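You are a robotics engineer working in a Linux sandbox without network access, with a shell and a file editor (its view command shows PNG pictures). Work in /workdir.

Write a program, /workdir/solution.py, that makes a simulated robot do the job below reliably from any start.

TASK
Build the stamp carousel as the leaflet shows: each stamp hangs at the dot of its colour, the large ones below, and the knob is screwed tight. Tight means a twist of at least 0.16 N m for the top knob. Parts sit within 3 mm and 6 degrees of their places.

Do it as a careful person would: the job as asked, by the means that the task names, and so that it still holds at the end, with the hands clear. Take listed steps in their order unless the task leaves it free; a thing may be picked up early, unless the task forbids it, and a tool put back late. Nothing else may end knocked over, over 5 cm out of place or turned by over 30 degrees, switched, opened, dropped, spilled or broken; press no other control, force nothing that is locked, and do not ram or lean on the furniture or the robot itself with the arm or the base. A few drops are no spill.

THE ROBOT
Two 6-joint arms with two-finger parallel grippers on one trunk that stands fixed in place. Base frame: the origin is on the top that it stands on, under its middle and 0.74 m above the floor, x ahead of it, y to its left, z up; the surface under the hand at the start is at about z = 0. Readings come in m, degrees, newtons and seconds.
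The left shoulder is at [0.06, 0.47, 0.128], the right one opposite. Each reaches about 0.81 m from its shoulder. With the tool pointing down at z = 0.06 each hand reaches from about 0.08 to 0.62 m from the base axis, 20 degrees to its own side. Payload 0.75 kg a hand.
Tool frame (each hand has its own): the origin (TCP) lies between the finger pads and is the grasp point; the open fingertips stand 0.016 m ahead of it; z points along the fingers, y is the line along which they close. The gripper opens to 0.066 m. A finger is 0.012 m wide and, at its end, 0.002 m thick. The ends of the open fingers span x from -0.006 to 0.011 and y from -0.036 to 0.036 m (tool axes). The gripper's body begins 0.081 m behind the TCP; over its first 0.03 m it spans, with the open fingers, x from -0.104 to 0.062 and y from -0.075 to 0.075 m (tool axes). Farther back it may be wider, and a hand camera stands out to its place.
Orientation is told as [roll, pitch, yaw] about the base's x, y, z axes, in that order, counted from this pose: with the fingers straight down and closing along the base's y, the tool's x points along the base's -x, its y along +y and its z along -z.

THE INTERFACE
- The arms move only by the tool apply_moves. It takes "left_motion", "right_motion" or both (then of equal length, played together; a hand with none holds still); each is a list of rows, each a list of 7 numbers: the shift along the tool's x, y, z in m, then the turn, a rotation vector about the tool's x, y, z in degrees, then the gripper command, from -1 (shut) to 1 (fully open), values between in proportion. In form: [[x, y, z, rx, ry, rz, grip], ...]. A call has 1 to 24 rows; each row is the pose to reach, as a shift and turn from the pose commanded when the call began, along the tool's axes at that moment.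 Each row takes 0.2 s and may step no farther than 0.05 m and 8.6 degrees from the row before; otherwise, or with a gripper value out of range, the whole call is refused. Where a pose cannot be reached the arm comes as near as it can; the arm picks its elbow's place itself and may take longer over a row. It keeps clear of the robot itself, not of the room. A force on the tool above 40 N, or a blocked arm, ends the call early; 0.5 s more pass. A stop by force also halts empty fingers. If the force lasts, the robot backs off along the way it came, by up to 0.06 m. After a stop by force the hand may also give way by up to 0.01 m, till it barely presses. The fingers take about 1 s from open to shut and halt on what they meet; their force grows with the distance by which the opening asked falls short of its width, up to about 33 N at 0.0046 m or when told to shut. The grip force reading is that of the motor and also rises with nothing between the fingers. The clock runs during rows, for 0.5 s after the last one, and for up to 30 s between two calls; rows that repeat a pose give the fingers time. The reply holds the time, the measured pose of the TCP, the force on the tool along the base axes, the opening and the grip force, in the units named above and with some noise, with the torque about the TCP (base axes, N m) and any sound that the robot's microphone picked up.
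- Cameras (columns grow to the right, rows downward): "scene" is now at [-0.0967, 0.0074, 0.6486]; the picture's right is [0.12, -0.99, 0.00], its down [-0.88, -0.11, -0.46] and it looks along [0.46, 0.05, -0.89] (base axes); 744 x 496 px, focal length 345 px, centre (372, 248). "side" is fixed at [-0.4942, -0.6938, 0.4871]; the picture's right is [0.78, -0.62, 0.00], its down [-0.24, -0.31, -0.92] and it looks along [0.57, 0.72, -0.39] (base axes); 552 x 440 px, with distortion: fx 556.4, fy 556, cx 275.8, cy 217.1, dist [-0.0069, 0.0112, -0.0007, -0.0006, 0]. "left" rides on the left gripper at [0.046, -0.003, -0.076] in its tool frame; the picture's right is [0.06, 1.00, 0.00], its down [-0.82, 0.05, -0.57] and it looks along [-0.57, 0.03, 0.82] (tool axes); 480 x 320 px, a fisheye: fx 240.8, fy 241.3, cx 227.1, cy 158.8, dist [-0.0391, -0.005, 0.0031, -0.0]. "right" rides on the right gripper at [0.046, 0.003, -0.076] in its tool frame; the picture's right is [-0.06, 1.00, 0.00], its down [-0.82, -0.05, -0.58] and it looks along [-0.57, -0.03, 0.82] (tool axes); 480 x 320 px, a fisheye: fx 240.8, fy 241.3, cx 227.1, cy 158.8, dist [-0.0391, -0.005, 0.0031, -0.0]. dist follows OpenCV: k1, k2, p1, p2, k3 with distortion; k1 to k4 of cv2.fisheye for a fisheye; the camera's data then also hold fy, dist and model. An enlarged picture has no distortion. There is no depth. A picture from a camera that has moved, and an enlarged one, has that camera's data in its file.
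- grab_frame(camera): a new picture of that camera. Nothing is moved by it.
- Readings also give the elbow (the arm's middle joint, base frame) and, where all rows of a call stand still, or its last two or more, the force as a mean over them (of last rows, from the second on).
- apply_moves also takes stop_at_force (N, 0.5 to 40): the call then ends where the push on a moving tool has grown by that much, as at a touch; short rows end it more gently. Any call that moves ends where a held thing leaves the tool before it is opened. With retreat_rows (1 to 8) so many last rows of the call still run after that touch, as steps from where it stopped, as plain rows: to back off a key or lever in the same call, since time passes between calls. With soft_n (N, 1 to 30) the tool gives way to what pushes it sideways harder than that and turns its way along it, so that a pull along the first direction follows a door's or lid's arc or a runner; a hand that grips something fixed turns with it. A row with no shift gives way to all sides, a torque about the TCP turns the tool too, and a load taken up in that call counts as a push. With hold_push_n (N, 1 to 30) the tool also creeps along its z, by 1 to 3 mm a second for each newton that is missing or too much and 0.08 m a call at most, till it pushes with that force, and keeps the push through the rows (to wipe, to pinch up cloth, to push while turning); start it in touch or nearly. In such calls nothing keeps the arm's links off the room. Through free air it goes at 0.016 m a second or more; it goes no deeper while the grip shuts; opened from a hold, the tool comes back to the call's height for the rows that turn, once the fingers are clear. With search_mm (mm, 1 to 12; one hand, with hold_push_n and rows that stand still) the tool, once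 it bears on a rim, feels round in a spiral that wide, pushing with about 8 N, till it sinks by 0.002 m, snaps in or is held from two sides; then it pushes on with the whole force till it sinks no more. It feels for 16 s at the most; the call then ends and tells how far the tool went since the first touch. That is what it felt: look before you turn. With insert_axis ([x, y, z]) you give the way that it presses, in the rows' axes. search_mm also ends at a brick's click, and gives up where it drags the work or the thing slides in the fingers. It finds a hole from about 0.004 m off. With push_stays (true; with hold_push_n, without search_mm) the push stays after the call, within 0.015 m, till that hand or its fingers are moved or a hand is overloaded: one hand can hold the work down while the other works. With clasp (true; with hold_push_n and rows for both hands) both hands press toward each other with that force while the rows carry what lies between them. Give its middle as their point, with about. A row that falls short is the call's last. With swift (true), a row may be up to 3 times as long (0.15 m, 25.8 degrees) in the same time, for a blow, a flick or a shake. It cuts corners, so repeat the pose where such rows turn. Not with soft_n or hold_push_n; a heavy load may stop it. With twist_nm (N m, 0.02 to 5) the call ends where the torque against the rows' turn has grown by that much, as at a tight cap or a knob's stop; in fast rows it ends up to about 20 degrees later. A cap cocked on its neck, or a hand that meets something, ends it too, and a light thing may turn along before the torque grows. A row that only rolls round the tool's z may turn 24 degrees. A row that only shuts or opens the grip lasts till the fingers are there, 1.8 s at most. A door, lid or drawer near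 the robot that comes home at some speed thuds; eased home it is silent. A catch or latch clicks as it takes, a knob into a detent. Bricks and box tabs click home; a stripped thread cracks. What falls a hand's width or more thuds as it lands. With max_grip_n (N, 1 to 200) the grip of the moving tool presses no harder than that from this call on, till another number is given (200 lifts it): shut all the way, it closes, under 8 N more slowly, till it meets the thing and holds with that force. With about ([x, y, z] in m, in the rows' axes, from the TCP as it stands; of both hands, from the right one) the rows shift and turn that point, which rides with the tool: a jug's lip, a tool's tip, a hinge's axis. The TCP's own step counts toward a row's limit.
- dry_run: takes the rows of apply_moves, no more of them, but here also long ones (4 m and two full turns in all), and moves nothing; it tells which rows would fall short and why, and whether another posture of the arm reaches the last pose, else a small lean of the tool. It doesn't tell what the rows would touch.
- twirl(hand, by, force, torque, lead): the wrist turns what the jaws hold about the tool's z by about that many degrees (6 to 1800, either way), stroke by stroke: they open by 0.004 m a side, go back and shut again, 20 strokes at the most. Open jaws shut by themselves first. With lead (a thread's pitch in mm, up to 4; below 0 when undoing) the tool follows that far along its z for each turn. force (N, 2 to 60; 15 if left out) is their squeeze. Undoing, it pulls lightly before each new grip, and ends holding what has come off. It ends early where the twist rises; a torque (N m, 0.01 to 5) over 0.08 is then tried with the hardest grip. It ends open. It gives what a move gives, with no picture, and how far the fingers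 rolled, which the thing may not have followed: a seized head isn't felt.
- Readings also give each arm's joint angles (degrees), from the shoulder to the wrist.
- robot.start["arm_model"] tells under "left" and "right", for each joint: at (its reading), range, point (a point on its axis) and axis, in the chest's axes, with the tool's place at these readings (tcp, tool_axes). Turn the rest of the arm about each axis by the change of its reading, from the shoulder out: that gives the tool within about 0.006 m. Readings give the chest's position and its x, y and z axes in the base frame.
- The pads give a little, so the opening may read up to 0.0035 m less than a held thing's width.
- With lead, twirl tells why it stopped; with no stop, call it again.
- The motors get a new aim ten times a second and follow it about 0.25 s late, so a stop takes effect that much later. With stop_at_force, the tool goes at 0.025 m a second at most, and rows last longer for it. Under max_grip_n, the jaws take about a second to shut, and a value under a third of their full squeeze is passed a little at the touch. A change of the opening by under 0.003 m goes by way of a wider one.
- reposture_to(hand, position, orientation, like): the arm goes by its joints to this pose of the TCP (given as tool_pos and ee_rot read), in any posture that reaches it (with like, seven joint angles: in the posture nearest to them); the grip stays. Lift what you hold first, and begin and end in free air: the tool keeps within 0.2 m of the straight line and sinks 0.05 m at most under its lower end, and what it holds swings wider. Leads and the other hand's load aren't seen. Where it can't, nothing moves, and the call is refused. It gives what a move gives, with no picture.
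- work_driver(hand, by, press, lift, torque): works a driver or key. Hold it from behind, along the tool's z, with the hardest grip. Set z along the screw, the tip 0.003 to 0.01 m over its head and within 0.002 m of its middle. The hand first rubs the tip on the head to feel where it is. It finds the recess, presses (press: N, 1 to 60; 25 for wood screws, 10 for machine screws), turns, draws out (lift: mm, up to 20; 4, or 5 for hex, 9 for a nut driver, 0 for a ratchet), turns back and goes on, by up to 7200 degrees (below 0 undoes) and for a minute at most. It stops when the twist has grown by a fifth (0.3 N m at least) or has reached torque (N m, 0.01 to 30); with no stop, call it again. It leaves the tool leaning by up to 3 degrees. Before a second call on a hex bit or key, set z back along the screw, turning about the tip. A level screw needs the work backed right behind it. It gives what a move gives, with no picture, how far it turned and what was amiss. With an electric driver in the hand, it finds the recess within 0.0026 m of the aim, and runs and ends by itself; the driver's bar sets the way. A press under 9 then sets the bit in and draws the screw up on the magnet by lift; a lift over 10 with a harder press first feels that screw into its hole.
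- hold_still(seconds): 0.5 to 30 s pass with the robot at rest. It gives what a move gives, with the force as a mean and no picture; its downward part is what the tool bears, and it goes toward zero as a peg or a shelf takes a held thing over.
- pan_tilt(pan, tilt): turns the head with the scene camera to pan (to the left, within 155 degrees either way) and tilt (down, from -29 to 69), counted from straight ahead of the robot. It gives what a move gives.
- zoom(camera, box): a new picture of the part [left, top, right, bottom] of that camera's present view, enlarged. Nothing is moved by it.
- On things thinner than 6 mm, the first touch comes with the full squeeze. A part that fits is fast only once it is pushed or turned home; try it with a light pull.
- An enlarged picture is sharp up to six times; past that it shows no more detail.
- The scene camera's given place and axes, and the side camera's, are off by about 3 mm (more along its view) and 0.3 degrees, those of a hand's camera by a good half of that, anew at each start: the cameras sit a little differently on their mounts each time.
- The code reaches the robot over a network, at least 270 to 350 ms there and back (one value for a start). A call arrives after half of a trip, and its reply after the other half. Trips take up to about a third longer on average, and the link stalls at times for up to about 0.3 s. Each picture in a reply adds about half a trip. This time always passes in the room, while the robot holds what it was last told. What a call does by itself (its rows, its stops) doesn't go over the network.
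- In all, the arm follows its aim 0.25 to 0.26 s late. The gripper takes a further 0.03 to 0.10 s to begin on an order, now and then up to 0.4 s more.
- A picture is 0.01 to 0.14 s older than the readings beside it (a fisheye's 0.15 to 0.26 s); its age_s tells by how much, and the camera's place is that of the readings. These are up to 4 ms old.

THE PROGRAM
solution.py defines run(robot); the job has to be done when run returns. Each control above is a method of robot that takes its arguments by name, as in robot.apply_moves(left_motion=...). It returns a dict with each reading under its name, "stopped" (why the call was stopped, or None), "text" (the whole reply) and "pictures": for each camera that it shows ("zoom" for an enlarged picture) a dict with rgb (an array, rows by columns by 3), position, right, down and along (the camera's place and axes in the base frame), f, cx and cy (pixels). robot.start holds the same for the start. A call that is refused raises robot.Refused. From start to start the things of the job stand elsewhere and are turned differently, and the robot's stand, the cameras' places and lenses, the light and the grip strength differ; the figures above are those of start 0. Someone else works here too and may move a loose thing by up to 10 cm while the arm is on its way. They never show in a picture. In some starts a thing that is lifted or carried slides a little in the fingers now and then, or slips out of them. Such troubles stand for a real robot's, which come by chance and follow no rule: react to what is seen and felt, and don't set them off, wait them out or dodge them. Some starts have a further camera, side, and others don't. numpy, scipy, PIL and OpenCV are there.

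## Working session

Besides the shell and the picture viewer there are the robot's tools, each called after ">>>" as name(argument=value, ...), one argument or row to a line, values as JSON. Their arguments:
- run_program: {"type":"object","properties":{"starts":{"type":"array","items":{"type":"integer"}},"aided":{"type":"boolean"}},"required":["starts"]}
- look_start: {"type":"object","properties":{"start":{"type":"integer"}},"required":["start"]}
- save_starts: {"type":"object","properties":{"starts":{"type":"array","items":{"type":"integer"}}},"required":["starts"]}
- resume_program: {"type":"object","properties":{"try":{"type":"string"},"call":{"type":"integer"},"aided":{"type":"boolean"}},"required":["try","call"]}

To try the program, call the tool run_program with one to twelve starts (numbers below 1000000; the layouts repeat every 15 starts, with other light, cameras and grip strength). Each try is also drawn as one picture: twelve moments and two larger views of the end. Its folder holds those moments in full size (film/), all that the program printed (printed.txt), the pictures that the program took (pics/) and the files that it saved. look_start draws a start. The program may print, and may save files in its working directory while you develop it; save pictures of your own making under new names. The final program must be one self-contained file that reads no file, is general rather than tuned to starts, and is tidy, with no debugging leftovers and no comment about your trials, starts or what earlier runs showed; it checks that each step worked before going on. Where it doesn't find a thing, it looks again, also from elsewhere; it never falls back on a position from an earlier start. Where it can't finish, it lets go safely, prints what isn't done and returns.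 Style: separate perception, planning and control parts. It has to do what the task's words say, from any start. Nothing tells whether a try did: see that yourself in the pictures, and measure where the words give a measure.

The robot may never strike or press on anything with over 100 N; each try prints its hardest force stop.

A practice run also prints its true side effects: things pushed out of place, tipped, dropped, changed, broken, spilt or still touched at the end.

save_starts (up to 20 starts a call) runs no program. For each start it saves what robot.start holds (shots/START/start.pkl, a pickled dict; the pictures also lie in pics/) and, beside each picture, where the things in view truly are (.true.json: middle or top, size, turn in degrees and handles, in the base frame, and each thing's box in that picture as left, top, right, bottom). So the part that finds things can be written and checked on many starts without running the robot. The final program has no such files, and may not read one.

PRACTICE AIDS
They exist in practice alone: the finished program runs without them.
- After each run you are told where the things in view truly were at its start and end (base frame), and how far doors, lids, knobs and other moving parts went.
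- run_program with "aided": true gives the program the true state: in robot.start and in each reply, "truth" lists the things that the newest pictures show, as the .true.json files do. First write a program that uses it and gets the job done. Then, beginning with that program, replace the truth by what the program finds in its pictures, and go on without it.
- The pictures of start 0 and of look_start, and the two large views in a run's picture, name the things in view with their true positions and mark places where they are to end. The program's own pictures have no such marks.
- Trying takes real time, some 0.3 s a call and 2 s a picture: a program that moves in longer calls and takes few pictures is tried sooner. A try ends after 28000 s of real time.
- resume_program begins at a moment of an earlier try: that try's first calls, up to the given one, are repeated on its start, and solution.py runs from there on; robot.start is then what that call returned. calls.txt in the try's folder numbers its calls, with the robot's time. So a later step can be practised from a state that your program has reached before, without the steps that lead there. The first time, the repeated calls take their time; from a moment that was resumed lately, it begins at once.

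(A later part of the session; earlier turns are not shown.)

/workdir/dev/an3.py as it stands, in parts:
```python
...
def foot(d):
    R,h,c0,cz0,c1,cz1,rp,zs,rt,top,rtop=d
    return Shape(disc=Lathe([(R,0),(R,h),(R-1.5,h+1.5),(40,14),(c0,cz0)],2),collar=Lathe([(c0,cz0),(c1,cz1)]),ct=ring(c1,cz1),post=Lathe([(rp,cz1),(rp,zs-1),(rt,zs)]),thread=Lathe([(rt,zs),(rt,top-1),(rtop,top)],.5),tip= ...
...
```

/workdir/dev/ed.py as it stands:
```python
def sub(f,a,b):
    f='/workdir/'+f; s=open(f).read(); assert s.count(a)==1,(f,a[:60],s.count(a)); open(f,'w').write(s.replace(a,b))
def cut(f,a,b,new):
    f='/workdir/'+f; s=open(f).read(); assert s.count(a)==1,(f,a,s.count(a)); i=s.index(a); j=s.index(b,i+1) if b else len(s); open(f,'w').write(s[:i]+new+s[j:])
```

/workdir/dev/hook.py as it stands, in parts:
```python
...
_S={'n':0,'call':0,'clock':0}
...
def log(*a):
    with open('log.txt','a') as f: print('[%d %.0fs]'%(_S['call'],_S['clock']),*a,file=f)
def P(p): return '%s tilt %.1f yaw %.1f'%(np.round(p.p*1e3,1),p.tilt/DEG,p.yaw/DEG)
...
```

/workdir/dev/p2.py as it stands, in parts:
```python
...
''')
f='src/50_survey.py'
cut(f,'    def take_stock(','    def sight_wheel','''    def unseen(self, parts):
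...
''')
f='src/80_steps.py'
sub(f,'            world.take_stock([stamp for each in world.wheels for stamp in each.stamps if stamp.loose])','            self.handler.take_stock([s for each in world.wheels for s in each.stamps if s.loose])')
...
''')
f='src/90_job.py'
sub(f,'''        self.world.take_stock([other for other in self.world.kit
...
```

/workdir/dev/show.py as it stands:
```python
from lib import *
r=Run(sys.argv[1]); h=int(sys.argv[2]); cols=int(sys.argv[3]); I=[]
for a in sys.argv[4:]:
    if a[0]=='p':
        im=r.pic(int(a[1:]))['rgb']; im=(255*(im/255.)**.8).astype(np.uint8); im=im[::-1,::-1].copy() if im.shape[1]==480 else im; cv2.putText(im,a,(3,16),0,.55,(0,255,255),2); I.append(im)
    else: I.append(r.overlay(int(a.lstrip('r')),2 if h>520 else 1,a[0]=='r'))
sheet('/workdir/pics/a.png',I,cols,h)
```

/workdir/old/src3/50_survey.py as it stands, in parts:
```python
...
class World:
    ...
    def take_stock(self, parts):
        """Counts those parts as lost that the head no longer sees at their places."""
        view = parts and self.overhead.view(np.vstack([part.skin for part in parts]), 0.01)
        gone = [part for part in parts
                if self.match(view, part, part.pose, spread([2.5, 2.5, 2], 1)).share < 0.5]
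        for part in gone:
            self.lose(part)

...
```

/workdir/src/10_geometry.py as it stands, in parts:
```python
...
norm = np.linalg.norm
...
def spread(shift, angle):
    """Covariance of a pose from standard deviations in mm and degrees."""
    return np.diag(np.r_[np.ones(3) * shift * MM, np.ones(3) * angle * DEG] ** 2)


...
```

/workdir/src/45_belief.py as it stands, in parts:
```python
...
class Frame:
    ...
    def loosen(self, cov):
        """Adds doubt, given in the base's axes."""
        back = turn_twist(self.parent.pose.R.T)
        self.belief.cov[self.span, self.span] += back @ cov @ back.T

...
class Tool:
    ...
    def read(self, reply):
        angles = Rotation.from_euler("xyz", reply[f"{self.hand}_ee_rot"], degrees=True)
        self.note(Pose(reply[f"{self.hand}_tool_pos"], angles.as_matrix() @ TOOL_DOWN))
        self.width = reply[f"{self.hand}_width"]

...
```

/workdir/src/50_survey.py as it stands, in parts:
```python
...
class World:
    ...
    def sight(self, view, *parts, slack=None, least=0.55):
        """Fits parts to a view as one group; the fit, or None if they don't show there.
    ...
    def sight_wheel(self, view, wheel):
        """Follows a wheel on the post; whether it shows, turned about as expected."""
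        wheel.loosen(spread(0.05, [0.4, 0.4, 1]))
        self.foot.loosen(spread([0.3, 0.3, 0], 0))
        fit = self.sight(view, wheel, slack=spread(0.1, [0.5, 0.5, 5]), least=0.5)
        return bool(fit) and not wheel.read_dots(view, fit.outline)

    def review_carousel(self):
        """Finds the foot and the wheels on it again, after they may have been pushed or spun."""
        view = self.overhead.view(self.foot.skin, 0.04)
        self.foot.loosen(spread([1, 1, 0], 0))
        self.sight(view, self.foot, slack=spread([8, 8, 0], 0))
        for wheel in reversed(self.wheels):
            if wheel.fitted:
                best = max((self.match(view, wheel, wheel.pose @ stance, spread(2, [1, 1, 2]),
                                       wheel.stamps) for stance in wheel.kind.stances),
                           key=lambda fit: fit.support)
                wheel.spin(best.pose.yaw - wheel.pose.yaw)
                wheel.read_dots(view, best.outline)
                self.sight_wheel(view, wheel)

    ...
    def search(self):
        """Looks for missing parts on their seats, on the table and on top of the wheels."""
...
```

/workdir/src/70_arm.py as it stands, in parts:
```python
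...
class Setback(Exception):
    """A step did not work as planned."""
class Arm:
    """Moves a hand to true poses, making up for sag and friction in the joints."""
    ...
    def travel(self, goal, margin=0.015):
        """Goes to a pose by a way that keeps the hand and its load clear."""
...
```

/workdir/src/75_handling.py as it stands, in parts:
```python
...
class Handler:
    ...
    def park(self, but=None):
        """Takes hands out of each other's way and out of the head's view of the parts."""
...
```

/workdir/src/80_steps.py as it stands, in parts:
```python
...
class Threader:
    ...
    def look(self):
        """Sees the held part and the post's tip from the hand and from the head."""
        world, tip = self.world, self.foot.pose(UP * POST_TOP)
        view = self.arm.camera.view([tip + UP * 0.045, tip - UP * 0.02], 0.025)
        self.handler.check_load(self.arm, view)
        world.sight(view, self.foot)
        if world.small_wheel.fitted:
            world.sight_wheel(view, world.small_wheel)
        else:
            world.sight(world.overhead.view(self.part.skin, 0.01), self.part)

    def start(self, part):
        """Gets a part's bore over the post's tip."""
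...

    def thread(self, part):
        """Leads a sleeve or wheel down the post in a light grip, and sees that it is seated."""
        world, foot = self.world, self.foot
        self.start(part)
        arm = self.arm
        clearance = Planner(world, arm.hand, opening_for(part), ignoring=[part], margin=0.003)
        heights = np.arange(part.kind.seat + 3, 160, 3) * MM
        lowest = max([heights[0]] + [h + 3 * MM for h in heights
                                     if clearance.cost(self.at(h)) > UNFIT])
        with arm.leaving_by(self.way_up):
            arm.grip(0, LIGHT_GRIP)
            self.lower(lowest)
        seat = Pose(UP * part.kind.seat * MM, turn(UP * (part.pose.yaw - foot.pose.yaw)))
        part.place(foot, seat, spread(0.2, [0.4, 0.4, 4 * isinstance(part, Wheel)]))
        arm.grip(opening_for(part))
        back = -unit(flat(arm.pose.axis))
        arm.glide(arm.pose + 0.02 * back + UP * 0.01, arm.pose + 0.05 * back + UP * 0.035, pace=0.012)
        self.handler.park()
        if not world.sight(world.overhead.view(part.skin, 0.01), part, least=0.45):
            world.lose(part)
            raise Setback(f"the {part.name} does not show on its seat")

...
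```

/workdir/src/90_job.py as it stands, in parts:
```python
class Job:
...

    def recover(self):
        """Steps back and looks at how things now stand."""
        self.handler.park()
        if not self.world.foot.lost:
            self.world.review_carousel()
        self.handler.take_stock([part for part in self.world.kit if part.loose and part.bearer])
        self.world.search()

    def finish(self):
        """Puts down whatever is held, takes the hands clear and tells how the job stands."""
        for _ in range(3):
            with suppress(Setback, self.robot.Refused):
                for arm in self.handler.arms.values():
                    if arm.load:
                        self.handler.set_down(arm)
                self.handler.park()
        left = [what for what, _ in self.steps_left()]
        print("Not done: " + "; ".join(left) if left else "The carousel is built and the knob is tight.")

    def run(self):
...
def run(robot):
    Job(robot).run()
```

```bash
cd /workdir/dev && cat > held.py <<'EOF'
import re,sys,glob,numpy as np
np.set_printoptions(suppress=True,linewidth=200,precision=1)
for d in sorted(sum((glob.glob('/workdir/runs/'+a+'*') for a in sys.argv[1:]),[])):
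    L=open(d+'/log.txt').read(); last={}; out=[]
    for m in re.finditer(r'\[(\d+) \d+s\] +held (.*?) (left|right) \[(.*?)\] \[(.*?)\]',L):
        o=np.array(m[4].split(),float); a=np.array(m[5].split(),float); k=m[2]
        if k in last and (np.linalg.norm(o-last[k][0])>1.5 or np.linalg.norm(a-last[k][1])>2.5): out.append('%s %s d%s %s'%(m[1],k,o-last[k][0],a-last[k][1]))
        elif k not in last and (np.linalg.norm(o)>3.2 or abs(a[1])>3): out.append('%s %s %s %s'%(m[1],k,o,a))
        last[k]=(o,a)
    H=np.array([[*map(float,m[2].split()),float(m[3]),'small' in m[1]] for m in re.finditer(r'hung (.*?) rad/tan/z \[(.*?)\] tilt ([\d.]+)',L)])
    print(d[-12:],*['%s..%s'%(h.min(0)[:3],h.max(0)[:4]) for s in (0,1) for h in [H[H[:,4]==s]] if len(h)] if len(H) else '',*out,sep=' | ')
EOF
python3 held.py 015 016
```

```text
s/015_start0 | [-0.6 -0.5  0.1]..[1.8 0.8 0.9 1.4] | [-0.1 -0.7  1.5]..[0.4 0.4 1.7 1.4] | 73 large wheel d[ 0.1  0.  -0.3] [-5.  -0.3]
s/015_start2 | [0.4 0.2 0.2]..[1.1 0.6 0.8 1.5] | [ 0.1 -0.6  0.8]..[1.  0.8 1.4 0.9]
s/015_start9 | [ 0.1 -0.4 -0.2]..[1.6 0.6 0.6 1.1] | [-0.1 -0.3  0.4]..[1.1 0.6 1.4 0.9] | 392 knob d[-0.2  0.1 -0.2] [-23.4   0. ] | 420 knob d[-1.4  0.  -1.7] [23.8 -0.3]
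/016_start17 | [-0.5 -0.5  0. ]..[0.8 0.7 0.9 1.2] | [-0.2 -0.6  1.1]..[0.4 0.6 2.1 1.3]
/016_start19 | [-0.2 -0.5 -0. ]..[1.2 0.2 0.8 1.1] | [ 0.1 -0.4  1. ]..[0.8 0.2 1.5 1. ]
/016_start20 | [-0.4 -0.7  0.2]..[0.7 0.4 1.2 1.5] | [-0.1 -0.6  1.2]..[0.6 0.3 1.3 1.1] | 50 short sleeve [ 3.4 -0.   1.3] [-30.6   0. ] | 98 large wheel d[ 0.1  0.  -0.1] [-4.6  0.2] | 330 small wheel d[ 0.1  0.  -0.1] [-3.5 -0.5]
/016_start21 | [-0.5 -0.5  0.1]..[ 1.6 -0.   1.1  1. ] | [ 0.5 -0.5  0.6]..[0.9 0.3 1.3 0.9]
/016_start22 | [-0.5 -0.7  0. ]..[0.5 0.3 1.  1.2] | [-0.1 -0.4  0.8]..[ 0.5 -0.1  2.   1.5] | 76 large wheel d[ 0.7  0.1 -0.6] [-5.1 -0.1] | 260 long sleeve d[ 0.1  0.  -0.7] [-3.1  0.2] | 263 long sleeve d[-0.1  0.  -0.2] [-3.   0.1] | 294 small wheel d[ 0.   0.  -0.1] [-3.4 -0.7] | 297 small wheel d[-0.1 -0.  -0.1] [-2.6  0.1]
/016_start23 | [-0.6 -0.5 -0.2]..[0.1 0.8 1.2 1.3] | [-0.4 -0.6  0.5]..[0.2 0.3 1.7 0.9] | 83 large wheel d[-0.2  0.1 -0.4] [-9.5  0.6] | 327 small wheel d[ 0.4 -0.  -0.6] [-5.5  0.4]
/016_start25 | [-0.4 -0.6 -0.1]..[1.8 0.8 0.9 1.6] | [-0.1 -0.6  0.4]..[1.1 0.4 1.5 0.8] | 267 long sleeve [ 3.3 -0.1  1.2] [-26.9   0. ]
/016_start26 | [-0.9 -0.4 -0.1]..[0.8 0.7 0.8 1.5] | [-0.3 -0.1  0.9]..[0.9 0.5 2.4 0.9] | 80 large wheel d[-0.1  0.  -0.1] [-2.5  0.3]
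/016_start27 | [-0.5 -0.3  0.7]..[0.6 0.7 1.1 1.2] | [-0.3 -0.6  1.4]..[-0.1  0.4  1.7  1.2] | 42 short sleeve d[-1.   0.   0.4] [-5.6 -0.2] | 454 knob [3.5 0.  0.3] [-0.4 -0.3]
```

```bash
cd /workdir && python3 dev/lint.py | grep -v attrs; sed -n '/== thread large wheel/,/== hang_next/p' runs/016_start23/log.txt | grep -v " fit " | cut -c1-190 | tail -32
```

```text
unused globals set()
defs unused []
long [(430, 101), (455, 101), (662, 101), (972, 101), (977, 102), (1087, 103), (1355, 102), (1558, 101), (1769, 101), (1829, 103), (1973, 102), (2249, 105)]
[65 106s]     glide miss [ 0.9 -0.9 -0. ] F [0.8, -0.4, 2.6] w 34.9
[66 108s]     grip (0, 25) 22.6 F [0.8, -2.4, 0.0] w 19.3
[67 109s]     glide miss [-0.5  1.6 -0.8] F [0.6, -0.5, -5.7] w 19.3 load [146.1 274.8  29.3] tilt 0.4 yaw 30.5 err [ 0.2 -0.2  0.3] true tilt 0
[68 109s]     seen foot scene [177.2  13.8  -0. ] tilt 0.1 yaw -0.0 err [ 4.3 -1.   0.5] true tilt 0
[68 109s]     route [[146.0, 276.0, 78.0], [165.0, 64.0, 252.0]] worst [0.0, 0.0, 0.0] 0.7s
[70 115s]     travel left [177.  15. 227.] miss [-0.5  1.4 -0.7] q [-77.   9.  82.   3.  70.   1.] F [-1.3, 9.7, -5.3] w 19.3 load [176.9  15.7 202.3] tilt 0.5 yaw 21.9 err [-1.1 -0.3  1.3] 
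[71 115s]     held large wheel left [-0.2 -0.  -1.1] [-19.6  -0.1] err [-0.4 -1.4  0.9] true tilt 0
[72 117s]     glide miss [ 0.2  0.4 -1.5] F [1.1, -11.0, -0.1] w 19.3 load [177.5  14.6 186.5] tilt 0.1 yaw 21.8 err [-1.4 -0.4  1.5] true tilt 0
[73 117s]     held large wheel left [-0.2 -0.1 -1.2] [-19.7  -0.1] err [-0.8 -0.7  1.2] true tilt 0
[73 117s]     UNSEEN foot left
[74 117s]     held large wheel scene [-0.2 -0.  -1.2] [-19.6  -0.1] err [ 3.3 -0.2  2.2] true tilt 0
[76 120s]     settle 2 [ 0.5  0.6 -0.7] trim [-0.03  0.01 -0.06 -0.01  0.05  0.03]
[77 120s]     held large wheel left [-0.2 -0.1 -1.2] [-19.7  -0.1] err [ 3.3 -0.2  2.1] true tilt 0
[77 120s]     UNSEEN foot left
[78 120s]     held large wheel scene [-0.2 -0.1 -1.2] [-19.7  -0.1] err [ 3.3 -0.5  1.4] true tilt 0
[79 122s]     settle 1 [ 0.4  0.1 -0.1] trim [-0.03  0.01 -0.07 -0.01  0.06  0.05]
[80 124s]     glide miss [ 1.4 -2.4  8.6] F [0.7, -2.5, 12.4] w 19.1 load [179.5  11.9 182.1] tilt 1.2 yaw 21.8 err [ 2.5 -0.9  2.1] true tilt 10
[81 126s]     glide miss [-0.6 -1.2  4.7] F [1.1, -3.6, 0.9] w 19.1 load [177.5  14.2 178.2] tilt 0.7 yaw 21.8 err [ 2.6 -0.7  1.2] true tilt 10
[82 128s]     glide miss [ 0.3  0.1 -0.7] F [-1.7, 8.6, -4.5] w 19.1 load [177.2  14.5 172.8] tilt 0.2 yaw 21.8 err [ 3.3 -0.5  1.8] true tilt 11
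[83 128s]     held large wheel left [-0.4 -0.  -1.6] [-29.2   0.5] err [ 3.9 -0.5  1.9] true tilt 11
[84 130s]     grip (0, 6) 8.0 F [-1.7, 8.7, -5.1] w 19.4 load [175.9  16.9 172.6] tilt 10.9 yaw 25.2 err [2.5 0.1 2.4] true tilt 11
[85 131s]     glide miss [-1.  -0.4 -0.1] F [2.3, -9.1, 1.2] w 19.3 load [176.   14.8 160.5] tilt 0.4 yaw 25.2 err [ 3.1 -0.3  2.5] true tilt 1
[86 131s]     held large wheel left [-0.2 -0.1 -1.8] [-29.4   0.3] err [ 3.6 -0.4  1.5] true tilt 1
[87 134s]     glide miss [-0.5 -0.1 -0.1] F [-0.6, -1.0, 3.4] w 19.3 load [176.6  14.9 129.4] tilt 0.2 yaw 26.5 err [ 2.7 -0.1  1.4] true tilt 0
[88 136s]     glide miss [-0.6 -0.  -0. ] F [-0.2, -1.6, 3.5] w 18.7 load [176.5  14.9  99.3] tilt 0.1 yaw 26.6 err [ 3.6 -1.1  1.3] true tilt 0
[89 138s]     glide miss [-0.4 -0.1 -1.4] F [-0.5, -2.8, 3.1] w 18.7 load [176.7  14.8  71.6] tilt 0.0 yaw 26.7 err [ 3.7 -1.1  1.6] true tilt 0
[90 140s]     grip (0.0345,) 0.0 F [1.7, -1.0, 2.8] w 34.7
[91 142s]     glide miss [ 0.6 -1.2  0.3] F [1.5, -7.7, -0.4] w 34.7
[91 142s]     route [[167.0, 65.0, 130.0], [287.0, 364.0, 180.0]] worst [0.0, 0.0, 0.0] 0.3s
[93 146s]     travel left [287. 364. 180.] miss [-1.8 -0.7 -0.6] q [-27. -19. 120.   3.  80.   0.] F [4.9, -5.2, 2.4] w 34.7
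[94 146s]     seen large wheel scene [177.7  14.7  70. ] tilt 0.1 yaw 31.5 err [ 4.8 -1.3 -0. ] true tilt 0
[94 146s] == hang_next large wheel
```

```bash
cd /workdir/dev && python3 show.py 016_start22 400 4 p66 p67 p286 p287 p253 p254 p409 p404
```

```text
(no output)
```

View /workdir/pics/a.png

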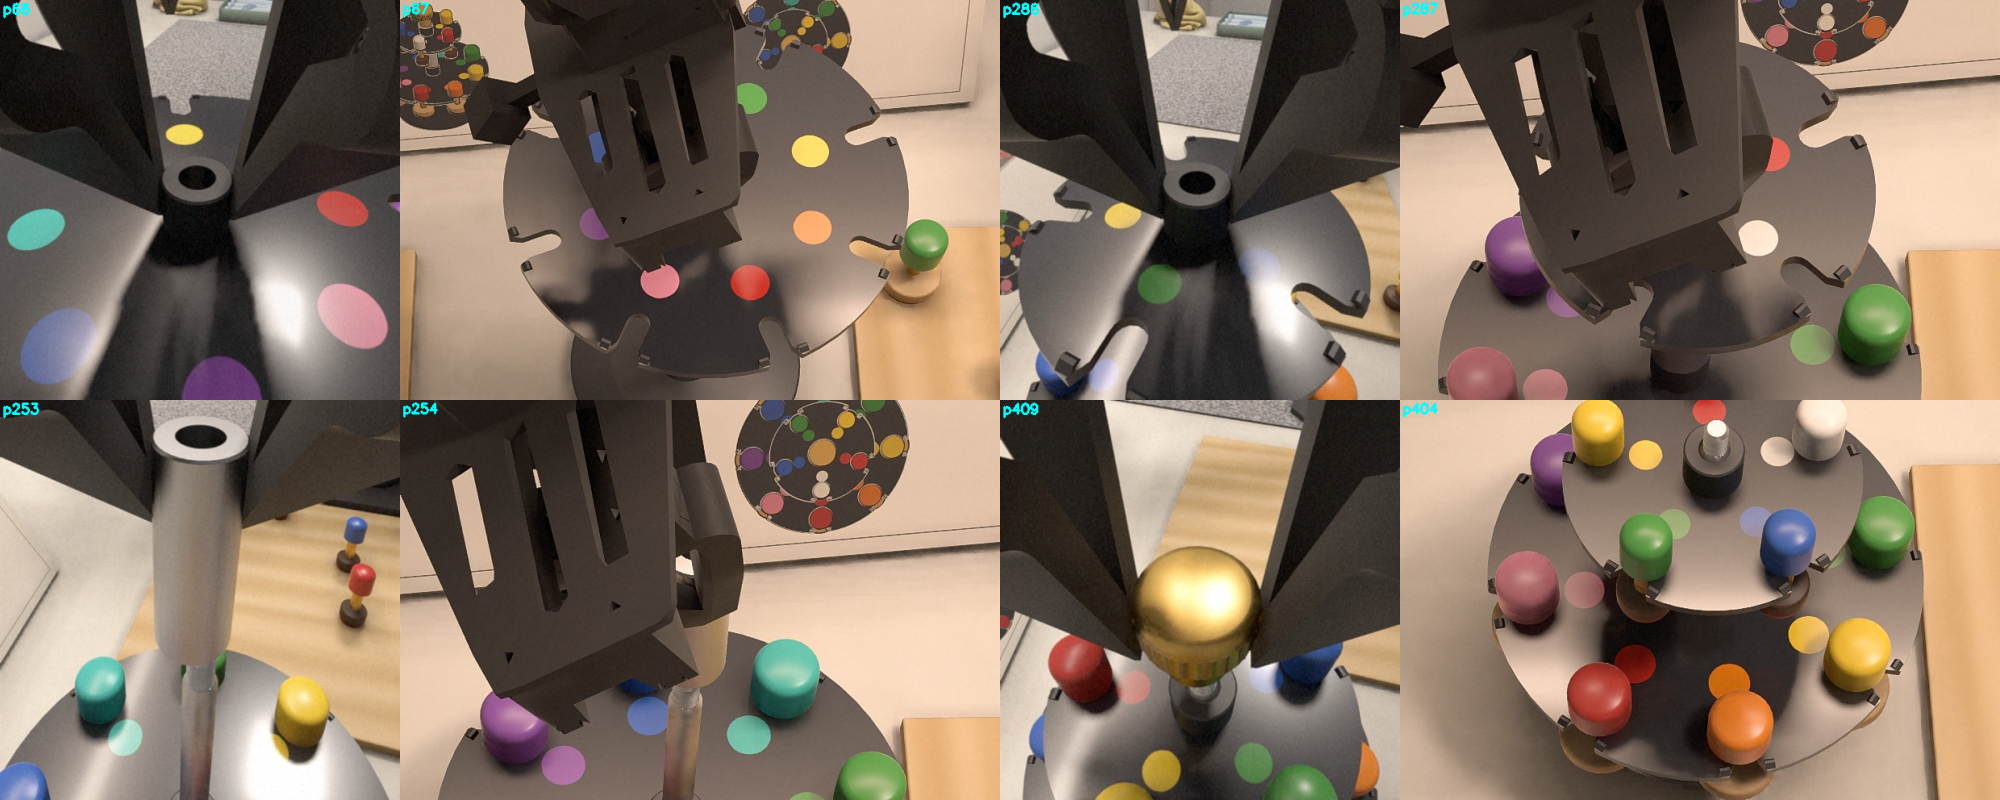

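```bash
cd /workdir/dev && cat > p4.py <<'EOF'
from ed import *
f='src/50_survey.py'
sub(f,'''        view = self.overhead.view(self.foot.skin, 0.04)
        self.foot.loosen(spread([1, 1, 0], 0))
        self.sight(view, self.foot, slack=spread([8, 8, 0], 0))
''','''        foot, view = self.foot, self.overhead.view(self.foot.skin, 0.04)
        foot.loosen(spread([1, 1, 0], 0))
        if not self.sight(view, foot, slack=spread([4, 4, 0], 0)):
            view = self.overhead.view(foot.skin, 0.12)
            self.sight(view, foot, *(part for part in self.kit if part.parent is foot),
                       slack=spread([40, 40, 0], 0), least=0.4)
''')
f='src/80_steps.py'
sub(f,'''        world.sight(view, self.foot)
        if world.small_wheel.fitted:
            world.sight_wheel(view, world.small_wheel)
        else:
            world.sight(world.overhead.view(self.part.skin, 0.01), self.part)
''','''        seen = world.sight(view, self.foot, slack=spread([2, 2, 0], 0))
        if world.small_wheel.fitted:
            seen = world.sight_wheel(view, world.small_wheel) or seen
        else:
            world.sight(world.overhead.view(self.part.skin, 0.01), self.part)
        if not seen and not isinstance(self.part, Wheel):
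            raise Setback(f"the post does not show under the {self.part.name}")
''')
f='src/90_job.py'
sub(f,'''    def thread(self, part):
        self.handler.take_stock([other for other in self.world.kit
                                 if other.loose and other.bearer is self.world.foot])
''','''    def review(self):
        """Steps back and looks at how things now stand."""
        self.handler.park()
        if not self.world.foot.lost:
            self.world.review_carousel()
        self.handler.take_stock([part for part in self.world.kit if part.loose and part.bearer])

    def thread(self, part):
        self.review()
''')
sub(f,'''        self.handler.park()
        self.world.review_carousel()
        self.handler.take_stock(wheel''','''        self.review()
        self.handler.take_stock(wheel''')
cut(f,'    def recover(self):','    def finish','''    def recover(self):
        self.review()
        self.world.search()

''')
EOF
python3 p4.py; grep -h -E "fit [0-9]+ (left|right) FOOT" ../runs/01[156]*/log.txt | awk '$11>24{print $9"/"$11}' | sort | head -12 | tr '\n' ' '
cat > e8.py <<'EOF'


def experiment(job):
    rng=np.random.default_rng(int(np.asarray(_S['robot'].start['left_wrist_force']).dot([1e3,1e4,1e5])+_S['robot'].start['left_tool_pos'][0]*1e7)%2**31)
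    fate={p.name:(rng.random()<(PROB if 'stamp' in p.name else PROB2),rng.random()) for p in job.world.kit}
    follow=Arm.follow; travel=Arm.travel; flag=[0]
    def tr(self,*a,**k):
        flag[0]=1
        try: return travel(self,*a,**k)
        finally: flag[0]=0
    def fo(self,path,**k):
        p=self.load
        if flag[0] and p and fate[p.name][0] and len(path)>2:
            n=int(fate[p.name][1]**1.5*len(path)); fate[p.name]=(0,0)
            if n: follow(self,path[:n])
            log('  >> INJECT',p.name,P(p.pose))
            self.robot.apply_moves(**{self.hand+'_motion':[[0,0,0,0,0,0,2*(p.kind.grip_width+8)/66-1]]})
            path=path[n:]
        return follow(self,path,**k)
    Arm.follow=fo; Arm.travel=tr
    job.run()
PROB,PROB2=0.25,0.0
EOF
cd ..; ./mk dev/e8.py
```

```text
0.75/76 0.76/87 0.76/97 0.77/91 0.78/81 0.79/87 0.80/85 0.80/89 0.80/90 0.80/91 0.80/92 0.80/95 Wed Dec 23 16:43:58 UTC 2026
```

>>> run_program(
  starts=[16,18,24,28,29,32],
  aided=true,
)

```text
start 16: the program ran to its end; ended at 374 s after 212 calls; force stops 0; side effects: none; picture: runs/017_start16/film.png
truly, at the start (base frame, m): carousel foot middle [0.138, -0.006, 0.09], turned -77.0 degrees; short sleeve middle [0.201, 0.15, 0.032], turned -83.0 degrees; large wheel middle [0.131, 0.268, 0.018], turned -58.0 degrees; large stamp middle [0.137, -0.222, 0.035], turned -91.0 degrees; large stamp middle [0.006, -0.279, 0.035], turned -91.0 degrees; large stamp middle [0.071, -0.338, 0.035], turned -91.0 degrees; large stamp middle [0.202, -0.164, 0.035], turned -91.0 degrees; large stamp middle [0.072, -0.163, 0.035], turned -91.0 degrees; large stamp middle [0.201, -0.281, 0.035], turned -91.0 degrees; large stamp middle [0.007, -0.221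, 0.035], turned -91.0 degrees; large stamp middle [0.136, -0.281, 0.035], turned -91.0 degrees; long sleeve middle [0.14, 0.141, 0.037], turned -83.0 degrees; small wheel middle [0.025, 0.161, 0.018], turned -58.0 degrees; small stamp middle [0.006, -0.338, 0.035], turned -91.0 degrees; small stamp middle [0.072, -0.221, 0.035], turned -91.0 degrees; small stamp middle [0.007, -0.162, 0.035], turned -91.0 degrees
truly, at the end (base frame, m): carousel foot middle [0.139, -0.006, 0.09], turned -77.0 degrees; short sleeve middle [0.138, -0.006, 0.046], turned -77.0 degrees; large wheel middle [0.139, -0.006, 0.08], turned 10.0 degrees; large stamp middle [0.15, -0.071, 0.068], turned -87.0 degrees; large stamp middle [0.193, -0.045, 0.068], turned -74.0 degrees; large stamp middle [0.071, -0.338, 0.035], turned -91.0 degrees; large stamp middle [0.202, -0.164, 0.035], turned -91.0 degrees; large stamp middle [0.072, -0.163, 0.035], turned -91.0 degrees; large stamp middle [0.201, -0.281, 0.035], turned -91.0 degrees; large stamp middle [0.007, -0.221, 0.035], turned -91.0 degrees; large stamp middle [0.161, -0.235, 0.022], turned -114.0 degrees; long sleeve middle [0.14, 0.142, 0.037], turned -83.0 degrees; small wheel middle [0.025, 0.162, 0.018], turned -58.0 degrees; small stamp middle [0.006, -0.338, 0.035], turned -91.0 degrees; small stamp middle [0.072, -0.221, 0.035], turned -91.0 degrees; small stamp middle [0.007, -0.162, 0.035], turned -91.0 degrees
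Setback: the pink large stamp slipped out of the right hand
Setback: there is no way to take the pink large stamp
Setback: there is no way to take the pink large stamp
Setback: there is no way to take the pink large stamp
Setback: there is no way to take the pink large stamp
Setback: there is no way to take the pink large stamp
Setback: there is no way to take the pink large stamp
Not done: hanging the yellow large stamp, green large stamp, teal large stamp, blue large stamp, purple large stamp, pink large stamp; checking the large wheel; putting on the long sleeve; putting on the small wheel; hanging the white small stamp, red small stamp, yellow small stamp, green small stamp, blue small stamp; checking the small wheel; putting on the knob; tightening the knob

start 18: the program ran to its end; ended at 9750 s after 2914 calls; force stops 0; side effects: none; picture: runs/017_start18/film.png
truly, at the start (base frame, m): carousel foot middle [0.131, 0.017, 0.09], turned -82.0 degrees; short sleeve middle [0.211, 0.17, 0.032], turned -81.0 degrees; large wheel middle [0.137, 0.286, 0.018], turned -56.0 degrees; large stamp middle [0.137, -0.195, 0.035], turned -84.0 degrees; large stamp middle [0.014, -0.266, 0.035], turned -84.0 degrees; large stamp middle [0.084, -0.317, 0.035], turned -84.0 degrees; large stamp middle [0.196, -0.13, 0.035], turned -84.0 degrees; large stamp middle [0.067, -0.143, 0.035], turned -84.0 degrees; large stamp middle [0.208, -0.246, 0.035], turned -84.0 degrees; large stamp middle [0.008, -0.207, 0.035], turned -84.0 degrees; large stamp middle [0.143, -0.253, 0.035], turned -84.0 degrees; long sleeve middle [0.15, 0.159, 0.037], turned -81.0 degrees; small wheel middle [0.035, 0.176, 0.018], turned -56.0 degrees; small stamp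 middle [0.019, -0.324, 0.035], turned -84.0 degrees; small stamp middle [0.073, -0.201, 0.035], turned -84.0 degrees; small stamp middle [0.002, -0.149, 0.035], turned -84.0 degrees
truly, at the end (base frame, m): carousel foot middle [0.131, 0.018, 0.09], turned -82.0 degrees; short sleeve middle [0.131, 0.018, 0.046], turned -80.0 degrees; large wheel middle [0.131, 0.018, 0.08], turned 13.0 degrees; large stamp middle [0.147, -0.046, 0.069], turned -81.0 degrees; large stamp middle [0.189, -0.017, 0.069], turned -14.0 degrees; large stamp middle [0.196, 0.034, 0.069], turned 52.0 degrees; large stamp middle [0.166, 0.075, 0.069], turned 114.0 degrees; large stamp middle [0.115, 0.082, 0.069], turned 137.0 degrees; large stamp middle [0.075, 0.052, 0.069], turned -147.0 degrees; large stamp middle [0.067, 0.002, 0.069], turned -151.0 degrees; large stamp middle [0.096, -0.038, 0.069], turned -71.0 degrees; long sleeve middle [0.132, 0.018, 0.119], turned -96.0 degrees; small wheel middle [0.132, 0.018, 0.158], turned -43.0 degrees; small stamp middle [0.105, -0.011, 0.146], turned 134.0 degrees; small stamp middle [0.113, -0.067, 0.009], turned -159.0 degrees; small stamp middle [0.002, -0.149, 0.035], turned -84.0 degrees
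Setback: the teal large stamp slipped out of the right hand
Setback: the red large stamp slipped out of the right hand
Setback: the red small stamp slipped out of the right hand
Setback: the white small stamp does not hang right
Setback: the white small stamp does not hang right
Not done: hanging the red small stamp, yellow small stamp, green small stamp, blue small stamp; checking the small wheel; putting on the knob; tightening the knob

start 24: the program ran to its end; ended at 941 s after 558 calls; force stops 0; side effects: none; picture: runs/017_start24/film.png
truly, at the start (base frame, m): carousel foot middle [0.16, -0.045, 0.09], turned -102.0 degrees; short sleeve middle [0.218, 0.176, 0.032], turned -80.0 degrees; large wheel middle [0.14, 0.291, 0.018], turned -55.0 degrees; large stamp middle [0.142, -0.23, 0.035], turned -90.0 degrees; large stamp middle [0.012, -0.289, 0.035], turned -90.0 degrees; large stamp middle [0.077, -0.347, 0.035], turned -90.0 degrees; large stamp middle [0.207, -0.172, 0.035], turned -90.0 degrees; large stamp middle [0.077, -0.172, 0.035], turned -90.0 degrees; large stamp middle [0.207, -0.289, 0.035], turned -90.0 degrees; large stamp middle [0.012, -0.23, 0.035], turned -90.0 degrees; large stamp middle [0.142, -0.289, 0.035], turned -90.0 degrees; long sleeve middle [0.157, 0.164, 0.037], turned -80.0 degrees; small wheel middle [0.041, 0.177, 0.018], turned -55.0 degrees; small stamp middle [0.012, -0.347, 0.035], turned -90.0 degrees; small stamp middle [0.077, -0.23, 0.035], turned -90.0 degrees; small stamp middle [0.012, -0.172, 0.035], turned -90.0 degrees
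truly, at the end (base frame, m): carousel foot middle [0.16, -0.046, 0.09], turned -104.0 degrees; short sleeve middle [0.16, -0.046, 0.046], turned -78.0 degrees; large wheel middle [0.16, -0.046, 0.08], turned -127.0 degrees; large stamp middle [0.107, -0.006, 0.069], turned 136.0 degrees; large stamp middle [0.093, -0.055, 0.069], turned 148.0 degrees; large stamp middle [0.12, -0.099, 0.069], turned -3.0 degrees; large stamp middle [0.17, -0.111, 0.069], turned -90.0 degrees; large stamp middle [0.214, -0.085, 0.069], turned -58.0 degrees; large stamp middle [0.226, -0.036, 0.069], turned 22.0 degrees; large stamp middle [0.201, 0.009, 0.069], turned 17.0 degrees; large stamp middle [0.151, 0.02, 0.069], turned 97.0 degrees; long sleeve middle [0.16, -0.046, 0.119], turned -80.0 degrees; small wheel middle [0.16, -0.046, 0.158], turned 162.0 degrees; small stamp middle [0.173, -0.009, 0.147], turned 57.0 degrees; small stamp middle [0.13, -0.022, 0.147], turned 116.0 degrees; small stamp middle [0.13, -0.067, 0.147], turned -111.0 degrees
Setback: the green large stamp is not where it was
Setback: the red small stamp slipped out of the right hand
Setback: the white small stamp does not show in the fingers
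The carousel is built and the knob is tight.

start 28: the program ran to its end; ended at 570 s after 326 calls; force stops 0; side effects: none; picture: runs/017_start28/film.png
truly, at the start (base frame, m): carousel foot middle [0.143, 0.009, 0.09], turned -61.0 degrees; short sleeve middle [0.195, 0.165, 0.032], turned -92.0 degrees; large wheel middle [0.143, 0.293, 0.018], turned -67.0 degrees; large stamp middle [0.145, -0.223, 0.035], turned -88.0 degrees; large stamp middle [0.017, -0.286, 0.035], turned -88.0 degrees; large stamp middle [0.083, -0.342, 0.035], turned -88.0 degrees; large stamp middle [0.208, -0.163, 0.035], turned -88.0 degrees; large stamp middle [0.078, -0.167, 0.035], turned -88.0 degrees; large stamp middle [0.212, -0.28, 0.035], turned -88.0 degrees; large stamp middle [0.015, -0.227, 0.035], turned -88.0 degrees; large stamp middle [0.147, -0.282, 0.035], turned -88.0 degrees; long sleeve middle [0.133, 0.165, 0.037], turned -92.0 degrees; small wheel middle [0.022, 0.202, 0.018], turned -67.0 degrees; small stamp middle [0.018, -0.344, 0.035], turned -88.0 degrees; small stamp middle [0.08, -0.225, 0.035], turned -88.0 degrees; small stamp middle [0.013, -0.169, 0.035], turned -88.0 degrees
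truly, at the end (base frame, m): carousel foot middle [0.143, 0.009, 0.09], turned -61.0 degrees; short sleeve middle [0.143, 0.009, 0.046], turned -81.0 degrees; large wheel middle [0.142, 0.009, 0.08], turned 15.0 degrees; large stamp middle [0.113, -0.175, 0.022], turned -62.0 degrees; large stamp middle [0.202, -0.024, 0.068], turned -20.0 degrees; large stamp middle [0.208, 0.027, 0.068], turned 48.0 degrees; large stamp middle [0.176, 0.069, 0.068], turned 112.0 degrees; large stamp middle [0.125, 0.075, 0.068], turned 136.0 degrees; large stamp middle [0.083, 0.043, 0.069], turned -148.0 degrees; large stamp middle [0.078, -0.008, 0.069], turned -151.0 degrees; large stamp middle [0.109, -0.05, 0.069], turned -72.0 degrees; long sleeve middle [0.134, 0.165, 0.037], turned -92.0 degrees; small wheel middle [0.023, 0.202, 0.018], turned -67.0 degrees; small stamp middle [0.018, -0.344, 0.035], turned -88.0 degrees; small stamp middle [0.08, -0.225, 0.035], turned -88.0 degrees; small stamp middle [0.013, -0.169, 0.035], turned -88.0 degrees
Setback: the teal large stamp slipped out of the right hand
Setback: the red large stamp slipped out of the right hand
Setback: the red large stamp slipped out of the right hand
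Setback: there is no way to take the red large stamp
Setback: there is no way to take the red large stamp
Setback: there is no way to take the red large stamp
Setback: there is no way to take the red large stamp
Setback: there is no way to take the red large stamp
Not done: hanging the red large stamp; checking the large wheel; putting on the long sleeve; putting on the small wheel; hanging the white small stamp, red small stamp, yellow small stamp, green small stamp, blue small stamp; checking the small wheel; putting on the knob; tightening the knob

start 29: the program ran to its end; ended at 914 s after 588 calls; force stops 0; side effects: none; picture: runs/017_start29/film.png
truly, at the start (base frame, m): carousel foot middle [0.165, 0.016, 0.09], turned -88.0 degrees; short sleeve middle [0.186, 0.156, 0.032], turned -97.0 degrees; large wheel middle [0.145, 0.287, 0.018], turned -72.0 degrees; large stamp middle [0.142, -0.224, 0.035], turned -88.0 degrees; large stamp middle [0.014, -0.286, 0.035], turned -88.0 degrees; large stamp middle [0.081, -0.342, 0.035], turned -88.0 degrees; large stamp middle [0.206, -0.163, 0.035], turned -88.0 degrees; large stamp middle [0.076, -0.167, 0.035], turned -88.0 degrees; large stamp middle [0.209, -0.28, 0.035], turned -88.0 degrees; large stamp middle [0.013, -0.227, 0.035], turned -88.0 degrees; large stamp middle [0.144, -0.282, 0.035], turned -88.0 degrees; long sleeve middle [0.124, 0.161, 0.037], turned -97.0 degrees; small wheel middle [0.017, 0.208, 0.018], turned -72.0 degrees; small stamp middle [0.016, -0.344, 0.035], turned -88.0 degrees; small stamp middle [0.078, -0.225, 0.035], turned -88.0 degrees; small stamp middle [0.011, -0.169, 0.035], turned -88.0 degrees
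truly, at the end (base frame, m): carousel foot middle [0.164, 0.016, 0.09], turned -89.0 degrees; short sleeve middle [0.164, 0.017, 0.046], turned -96.0 degrees; large wheel middle [0.164, 0.016, 0.08], turned -171.0 degrees; large stamp middle [0.154, 0.083, 0.069], turned 97.0 degrees; large stamp middle [0.11, 0.057, 0.069], turned 108.0 degrees; large stamp middle [0.098, 0.006, 0.069], turned 69.0 degrees; large stamp middle [0.125, -0.037, 0.069], turned -72.0 degrees; large stamp middle [0.174, -0.049, 0.069], turned -101.0 degrees; large stamp middle [0.218, -0.022, 0.069], turned -20.0 degrees; large stamp middle [0.23, 0.027, 0.069], turned -24.0 degrees; large stamp middle [0.204, 0.071, 0.069], turned 56.0 degrees; long sleeve middle [0.164, 0.017, 0.119], turned -99.0 degrees; small wheel middle [0.164, 0.016, 0.158], turned 167.0 degrees; small stamp middle [0.174, 0.055, 0.147], turned -85.0 degrees; small stamp middle [0.131, 0.037, 0.147], turned 116.0 degrees; small stamp middle [0.137, -0.008, 0.147], turned -109.0 degrees
Setback: the blue small stamp slipped out of the right hand
The carousel is built and the knob is tight.

start 32: the program ran to its end; ended at 798 s after 494 calls; force stops 0; side effects: none; picture: runs/017_start32/film.png
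truly, at the start (base frame, m): carousel foot middle [0.159, -0.04, 0.09], turned -93.0 degrees; short sleeve middle [0.188, 0.142, 0.032], turned -94.0 degrees; large wheel middle [0.141, 0.272, 0.018], turned -69.0 degrees; large stamp middle [0.143, -0.217, 0.035], turned -88.0 degrees; large stamp middle [0.015, -0.279, 0.035], turned -88.0 degrees; large stamp middle [0.081, -0.335, 0.035], turned -88.0 degrees; large stamp middle [0.206, -0.156, 0.035], turned -88.0 degrees; large stamp middle [0.076, -0.16, 0.035], turned -88.0 degrees; large stamp middle [0.209, -0.273, 0.035], turned -88.0 degrees; large stamp middle [0.013, -0.22, 0.035], turned -88.0 degrees; large stamp middle [0.144, -0.275, 0.035], turned -88.0 degrees; long sleeve middle [0.126, 0.145, 0.037], turned -94.0 degrees; small wheel middle [0.017, 0.187, 0.018], turned -69.0 degrees; small stamp middle [0.016, -0.337, 0.035], turned -88.0 degrees; small stamp middle [0.078, -0.219, 0.035], turned -88.0 degrees; small stamp middle [0.011, -0.162, 0.035], turned -88.0 degrees
truly, at the end (base frame, m): carousel foot middle [0.16, -0.04, 0.09], turned -93.0 degrees; short sleeve middle [0.16, -0.04, 0.046], turned -71.0 degrees; large wheel middle [0.16, -0.04, 0.08], turned -122.0 degrees; large stamp middle [0.103, -0.004, 0.069], turned 139.0 degrees; large stamp middle [0.094, -0.055, 0.069], turned 152.0 degrees; large stamp middle [0.126, -0.096, 0.069], turned 0.0 degrees; large stamp middle [0.176, -0.105, 0.069], turned -77.0 degrees; large stamp middle [0.218, -0.075, 0.069], turned -51.0 degrees; large stamp middle [0.225, -0.025, 0.069], turned 43.0 degrees; large stamp middle [0.195, 0.018, 0.069], turned -1.0 degrees; large stamp middle [0.144, 0.026, 0.069], turned 100.0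 degrees; long sleeve middle [0.16, -0.04, 0.119], turned -107.0 degrees; small wheel middle [0.16, -0.039, 0.158], turned 27.0 degrees; small stamp middle [0.169, -0.142, 0.017], turned -54.0 degrees; small stamp middle [0.197, -0.033, 0.147], turned 50.0 degrees; small stamp middle [0.165, -0.001, 0.147], turned 110.0 degrees
Setback: the purple large stamp slipped out of the right hand
Setback: the teal large stamp slipped out of the right hand
Setback: the white small stamp slipped out of the right hand
Setback: there is no way to take the white small stamp
Setback: there is no way to take the white small stamp
Setback: there is no way to take the white small stamp
Setback: there is no way to take the white small stamp
Setback: there is no way to take the white small stamp
Setback: there is no way to take the white small stamp
Not done: hanging the white small stamp; checking the small wheel; putting on the knob; tightening the knob
```

```bash
cd /workdir; for r in runs/017*; do echo "#### $r"; grep -E "SETBACK|INJECT|UNSEEN|found|Traceback|-- (set_down|look_c)" $r/log.txt | grep -v -E "^\[[0-9] |UNSEEN (foot|.* scene)" | cut -c1-150 | head -17; done
```

```text
#### runs/017_start16
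[150 234s]   >> INJECT pink large stamp [ 118.1 -218.7   60.4] tilt 0.5 yaw 3.9
[153 239s] SETBACK the pink large stamp slipped out of the right hand
[161 244s]   found pink large stamp fit 218 0.78 [ 137.7 -227.2   21. ] tilt 98.1 yaw 157.7 err [ 0.9 -2.1 -4.8] true tilt 97
[162 244s]   -- look_closer pink large stamp
[165 274s] SETBACK there is no way to take the pink large stamp
[170 278s]   found pink large stamp fit 274 0.80 [ 137.8 -226.7   20.9] tilt 98.1 yaw 157.5 err [ 1.  -1.7 -4.9] true tilt 97
[171 278s]   -- look_closer pink large stamp
[174 293s] SETBACK there is no way to take the pink large stamp
[179 297s]   found pink large stamp fit 329 0.79 [ 137.8 -226.4   20.9] tilt 98.1 yaw 157.6 err [ 1.1 -1.4 -4.9] true tilt 97
[180 297s]   -- look_closer pink large stamp
[183 313s] SETBACK there is no way to take the pink large stamp
[188 317s]   found pink large stamp fit 384 0.76 [ 137.9 -226.3   20.8] tilt 98.1 yaw 157.7 err [ 1.2 -1.2 -5. ] true tilt 97
[189 317s]   -- look_closer pink large stamp
[192 332s] SETBACK there is no way to take the pink large stamp
[197 336s]   found pink large stamp fit 438 0.78 [ 138.1 -226.1   20.8] tilt 98.2 yaw 157.7 err [ 1.3 -1.1 -5. ] true tilt 97
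[198 336s]   -- look_closer pink large stamp
[201 350s] SETBACK there is no way to take the pink large stamp
#### runs/017_start18
[165 251s]   >> INJECT teal large stamp [  68.  -142.8   29.3] tilt 0.1 yaw 0.0
[168 258s] SETBACK the teal large stamp slipped out of the right hand
[174 262s]   found teal large stamp fit 268 0.88 [  70.1 -143.2    4.2] tilt 0.2 yaw 0.0 err [ 1.  -1.1 -4.3] true tilt 0
[265 400s]   >> INJECT red large stamp [ 137.2 -193.7   29.6] tilt 0.1 yaw 0.0
[268 406s] SETBACK the red large stamp slipped out of the right hand
[275 411s]   found red large stamp fit 377 0.85 [ 139.9 -195.3    3.6] tilt 0.3 yaw 0.0 err [ 1.9 -1.5 -4.9] true tilt 0
[374 559s]   >> INJECT red small stamp [123.9 -98.9 153.9] tilt 0.2 yaw -3.0
[377 565s] SETBACK the red small stamp slipped out of the right hand
[1260 4133s] SETBACK the white small stamp does not hang right
[2424 7993s] SETBACK the white small stamp does not hang right
#### runs/017_start24
[208 347s]     UNSEEN green large stamp right
[208 347s] SETBACK the green large stamp is not where it was
[213 352s]   found green large stamp fit 280 0.83 [ 136.6 -167.2    3.7] tilt 0.4 yaw 0.0 err [ 1.7 -1.4 -4.8] true tilt 0
[328 541s]   >> INJECT red small stamp [  95.7 -203.4   64.4] tilt 0.2 yaw -1.9
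[331 546s] SETBACK the red small stamp slipped out of the right hand
[338 550s]   found red small stamp fit 483 0.94 [  95.9 -205.1    3.9] tilt 0.2 yaw 0.0 err [ 0.9 -2.  -4.6] true tilt 0
[370 620s]     UNSEEN white small stamp right
[370 620s]     UNSEEN white small stamp right
[370 620s] SETBACK the white small stamp does not show in the fingers
#### runs/017_start28
[162 267s]   >> INJECT teal large stamp [  69.3 -166.6   29.6] tilt 0.2 yaw 0.1
[165 273s] SETBACK the teal large stamp slipped out of the right hand
[172 277s]   found teal large stamp fit 271 0.91 [  69.5 -168.8    4.4] tilt 0.2 yaw -0.0 err [-7.6 -1.9 -4.1] true tilt 0
[256 423s]   >> INJECT red large stamp [ 140.4 -205.5   42. ] tilt 0.2 yaw 0.8
[259 428s] SETBACK the red large stamp slipped out of the right hand
[266 433s]   found red large stamp fit 379 0.91 [ 141.2 -207.5    4.3] tilt 0.1 yaw 0.0 err [-7.8 -4.4 -4.2] true tilt 0
[276 460s] SETBACK the red large stamp slipped out of the right hand
[284 465s]   found red large stamp fit 418 0.79 [ 130.7 -168.2   20.2] tilt 98.8 yaw 26.0 err [-5.8 -4.6 -5.9] true tilt 97
[285 465s]   -- look_closer red large stamp
[288 486s] SETBACK there is no way to take the red large stamp
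[293 491s]   found red large stamp fit 460 0.78 [ 130.6 -168.1   20.2] tilt 98.8 yaw 26.0 err [-5.9 -4.6 -5.9] true tilt 97
[294 491s]   -- look_closer red large stamp
[297 506s] SETBACK there is no way to take the red large stamp
[302 510s]   found red large stamp fit 502 0.77 [ 130.6 -168.1   20.2] tilt 98.9 yaw 26.0 err [-5.9 -4.6 -5.9] true tilt 97
[303 510s]   -- look_closer red large stamp
[306 525s] SETBACK there is no way to take the red large stamp
[311 530s]   found red large stamp fit 544 0.76 [ 130.6 -168.1   20.1] tilt 98.9 yaw 26.0 err [-6.  -4.6 -5.9] true tilt 97
#### runs/017_start29
[398 602s]   >> INJECT blue small stamp [  79.9 -287.6   29. ] tilt 0.1 yaw 0.0
[401 610s] SETBACK the blue small stamp slipped out of the right hand
[409 615s]   found blue small stamp fit 444 0.91 [  80.8 -290.1    3.1] tilt 0.1 yaw 0.0 no truth
#### runs/017_start32
[150 234s]   found blue large stamp fit 207 0.87 [ 179.6 -339.5    3.7] tilt 0.1 yaw -0.0 err [-2.4 -3.5 -4.8] true tilt 0
[158 248s]   >> INJECT purple large stamp [  34.  -199.1   61.6] tilt 0.4 yaw -8.8
[161 254s] SETBACK the purple large stamp slipped out of the right hand
[167 258s]   found purple large stamp fit 239 0.85 [  36.1 -200.6    3.4] tilt 0.7 yaw -0.0 err [-3.8 -2.3 -5.1] true tilt 0
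[211 332s]   >> INJECT teal large stamp [  71.9 -159.8   29.2] tilt 0.1 yaw -0.1
[214 338s] SETBACK the teal large stamp slipped out of the right hand
[220 342s]   found teal large stamp fit 312 0.92 [  74.3 -160.8    4. ] tilt 0.3 yaw -0.0 err [-2.8 -1.9 -4.5] true tilt 0
[429 664s]   >> INJECT white small stamp [ 129.6 -166.3  137. ] tilt 0.1 yaw -4.7
[432 668s] SETBACK the white small stamp slipped out of the right hand
[438 673s]   found white small stamp fit 555 0.63 [ 145.1 -158.7   13.9] tilt 92.6 yaw -145.9 err [-2.  -1.9 -4.4] true tilt 92
[439 673s]   -- look_closer white small stamp
[442 690s] SETBACK there is no way to take the white small stamp
[448 694s]   found white small stamp fit 596 0.63 [ 145.  -158.7   14. ] tilt 92.7 yaw -145.9 err [-2.1 -1.9 -4.2] true tilt 92
[449 694s]   -- look_closer white small stamp
[452 711s] SETBACK there is no way to take the white small stamp
[458 715s]   found white small stamp fit 634 0.65 [ 145.1 -158.7   14. ] tilt 92.7 yaw -145.9 err [-2.  -1.9 -4.2] true tilt 92
[459 715s]   -- look_closer white small stamp
```

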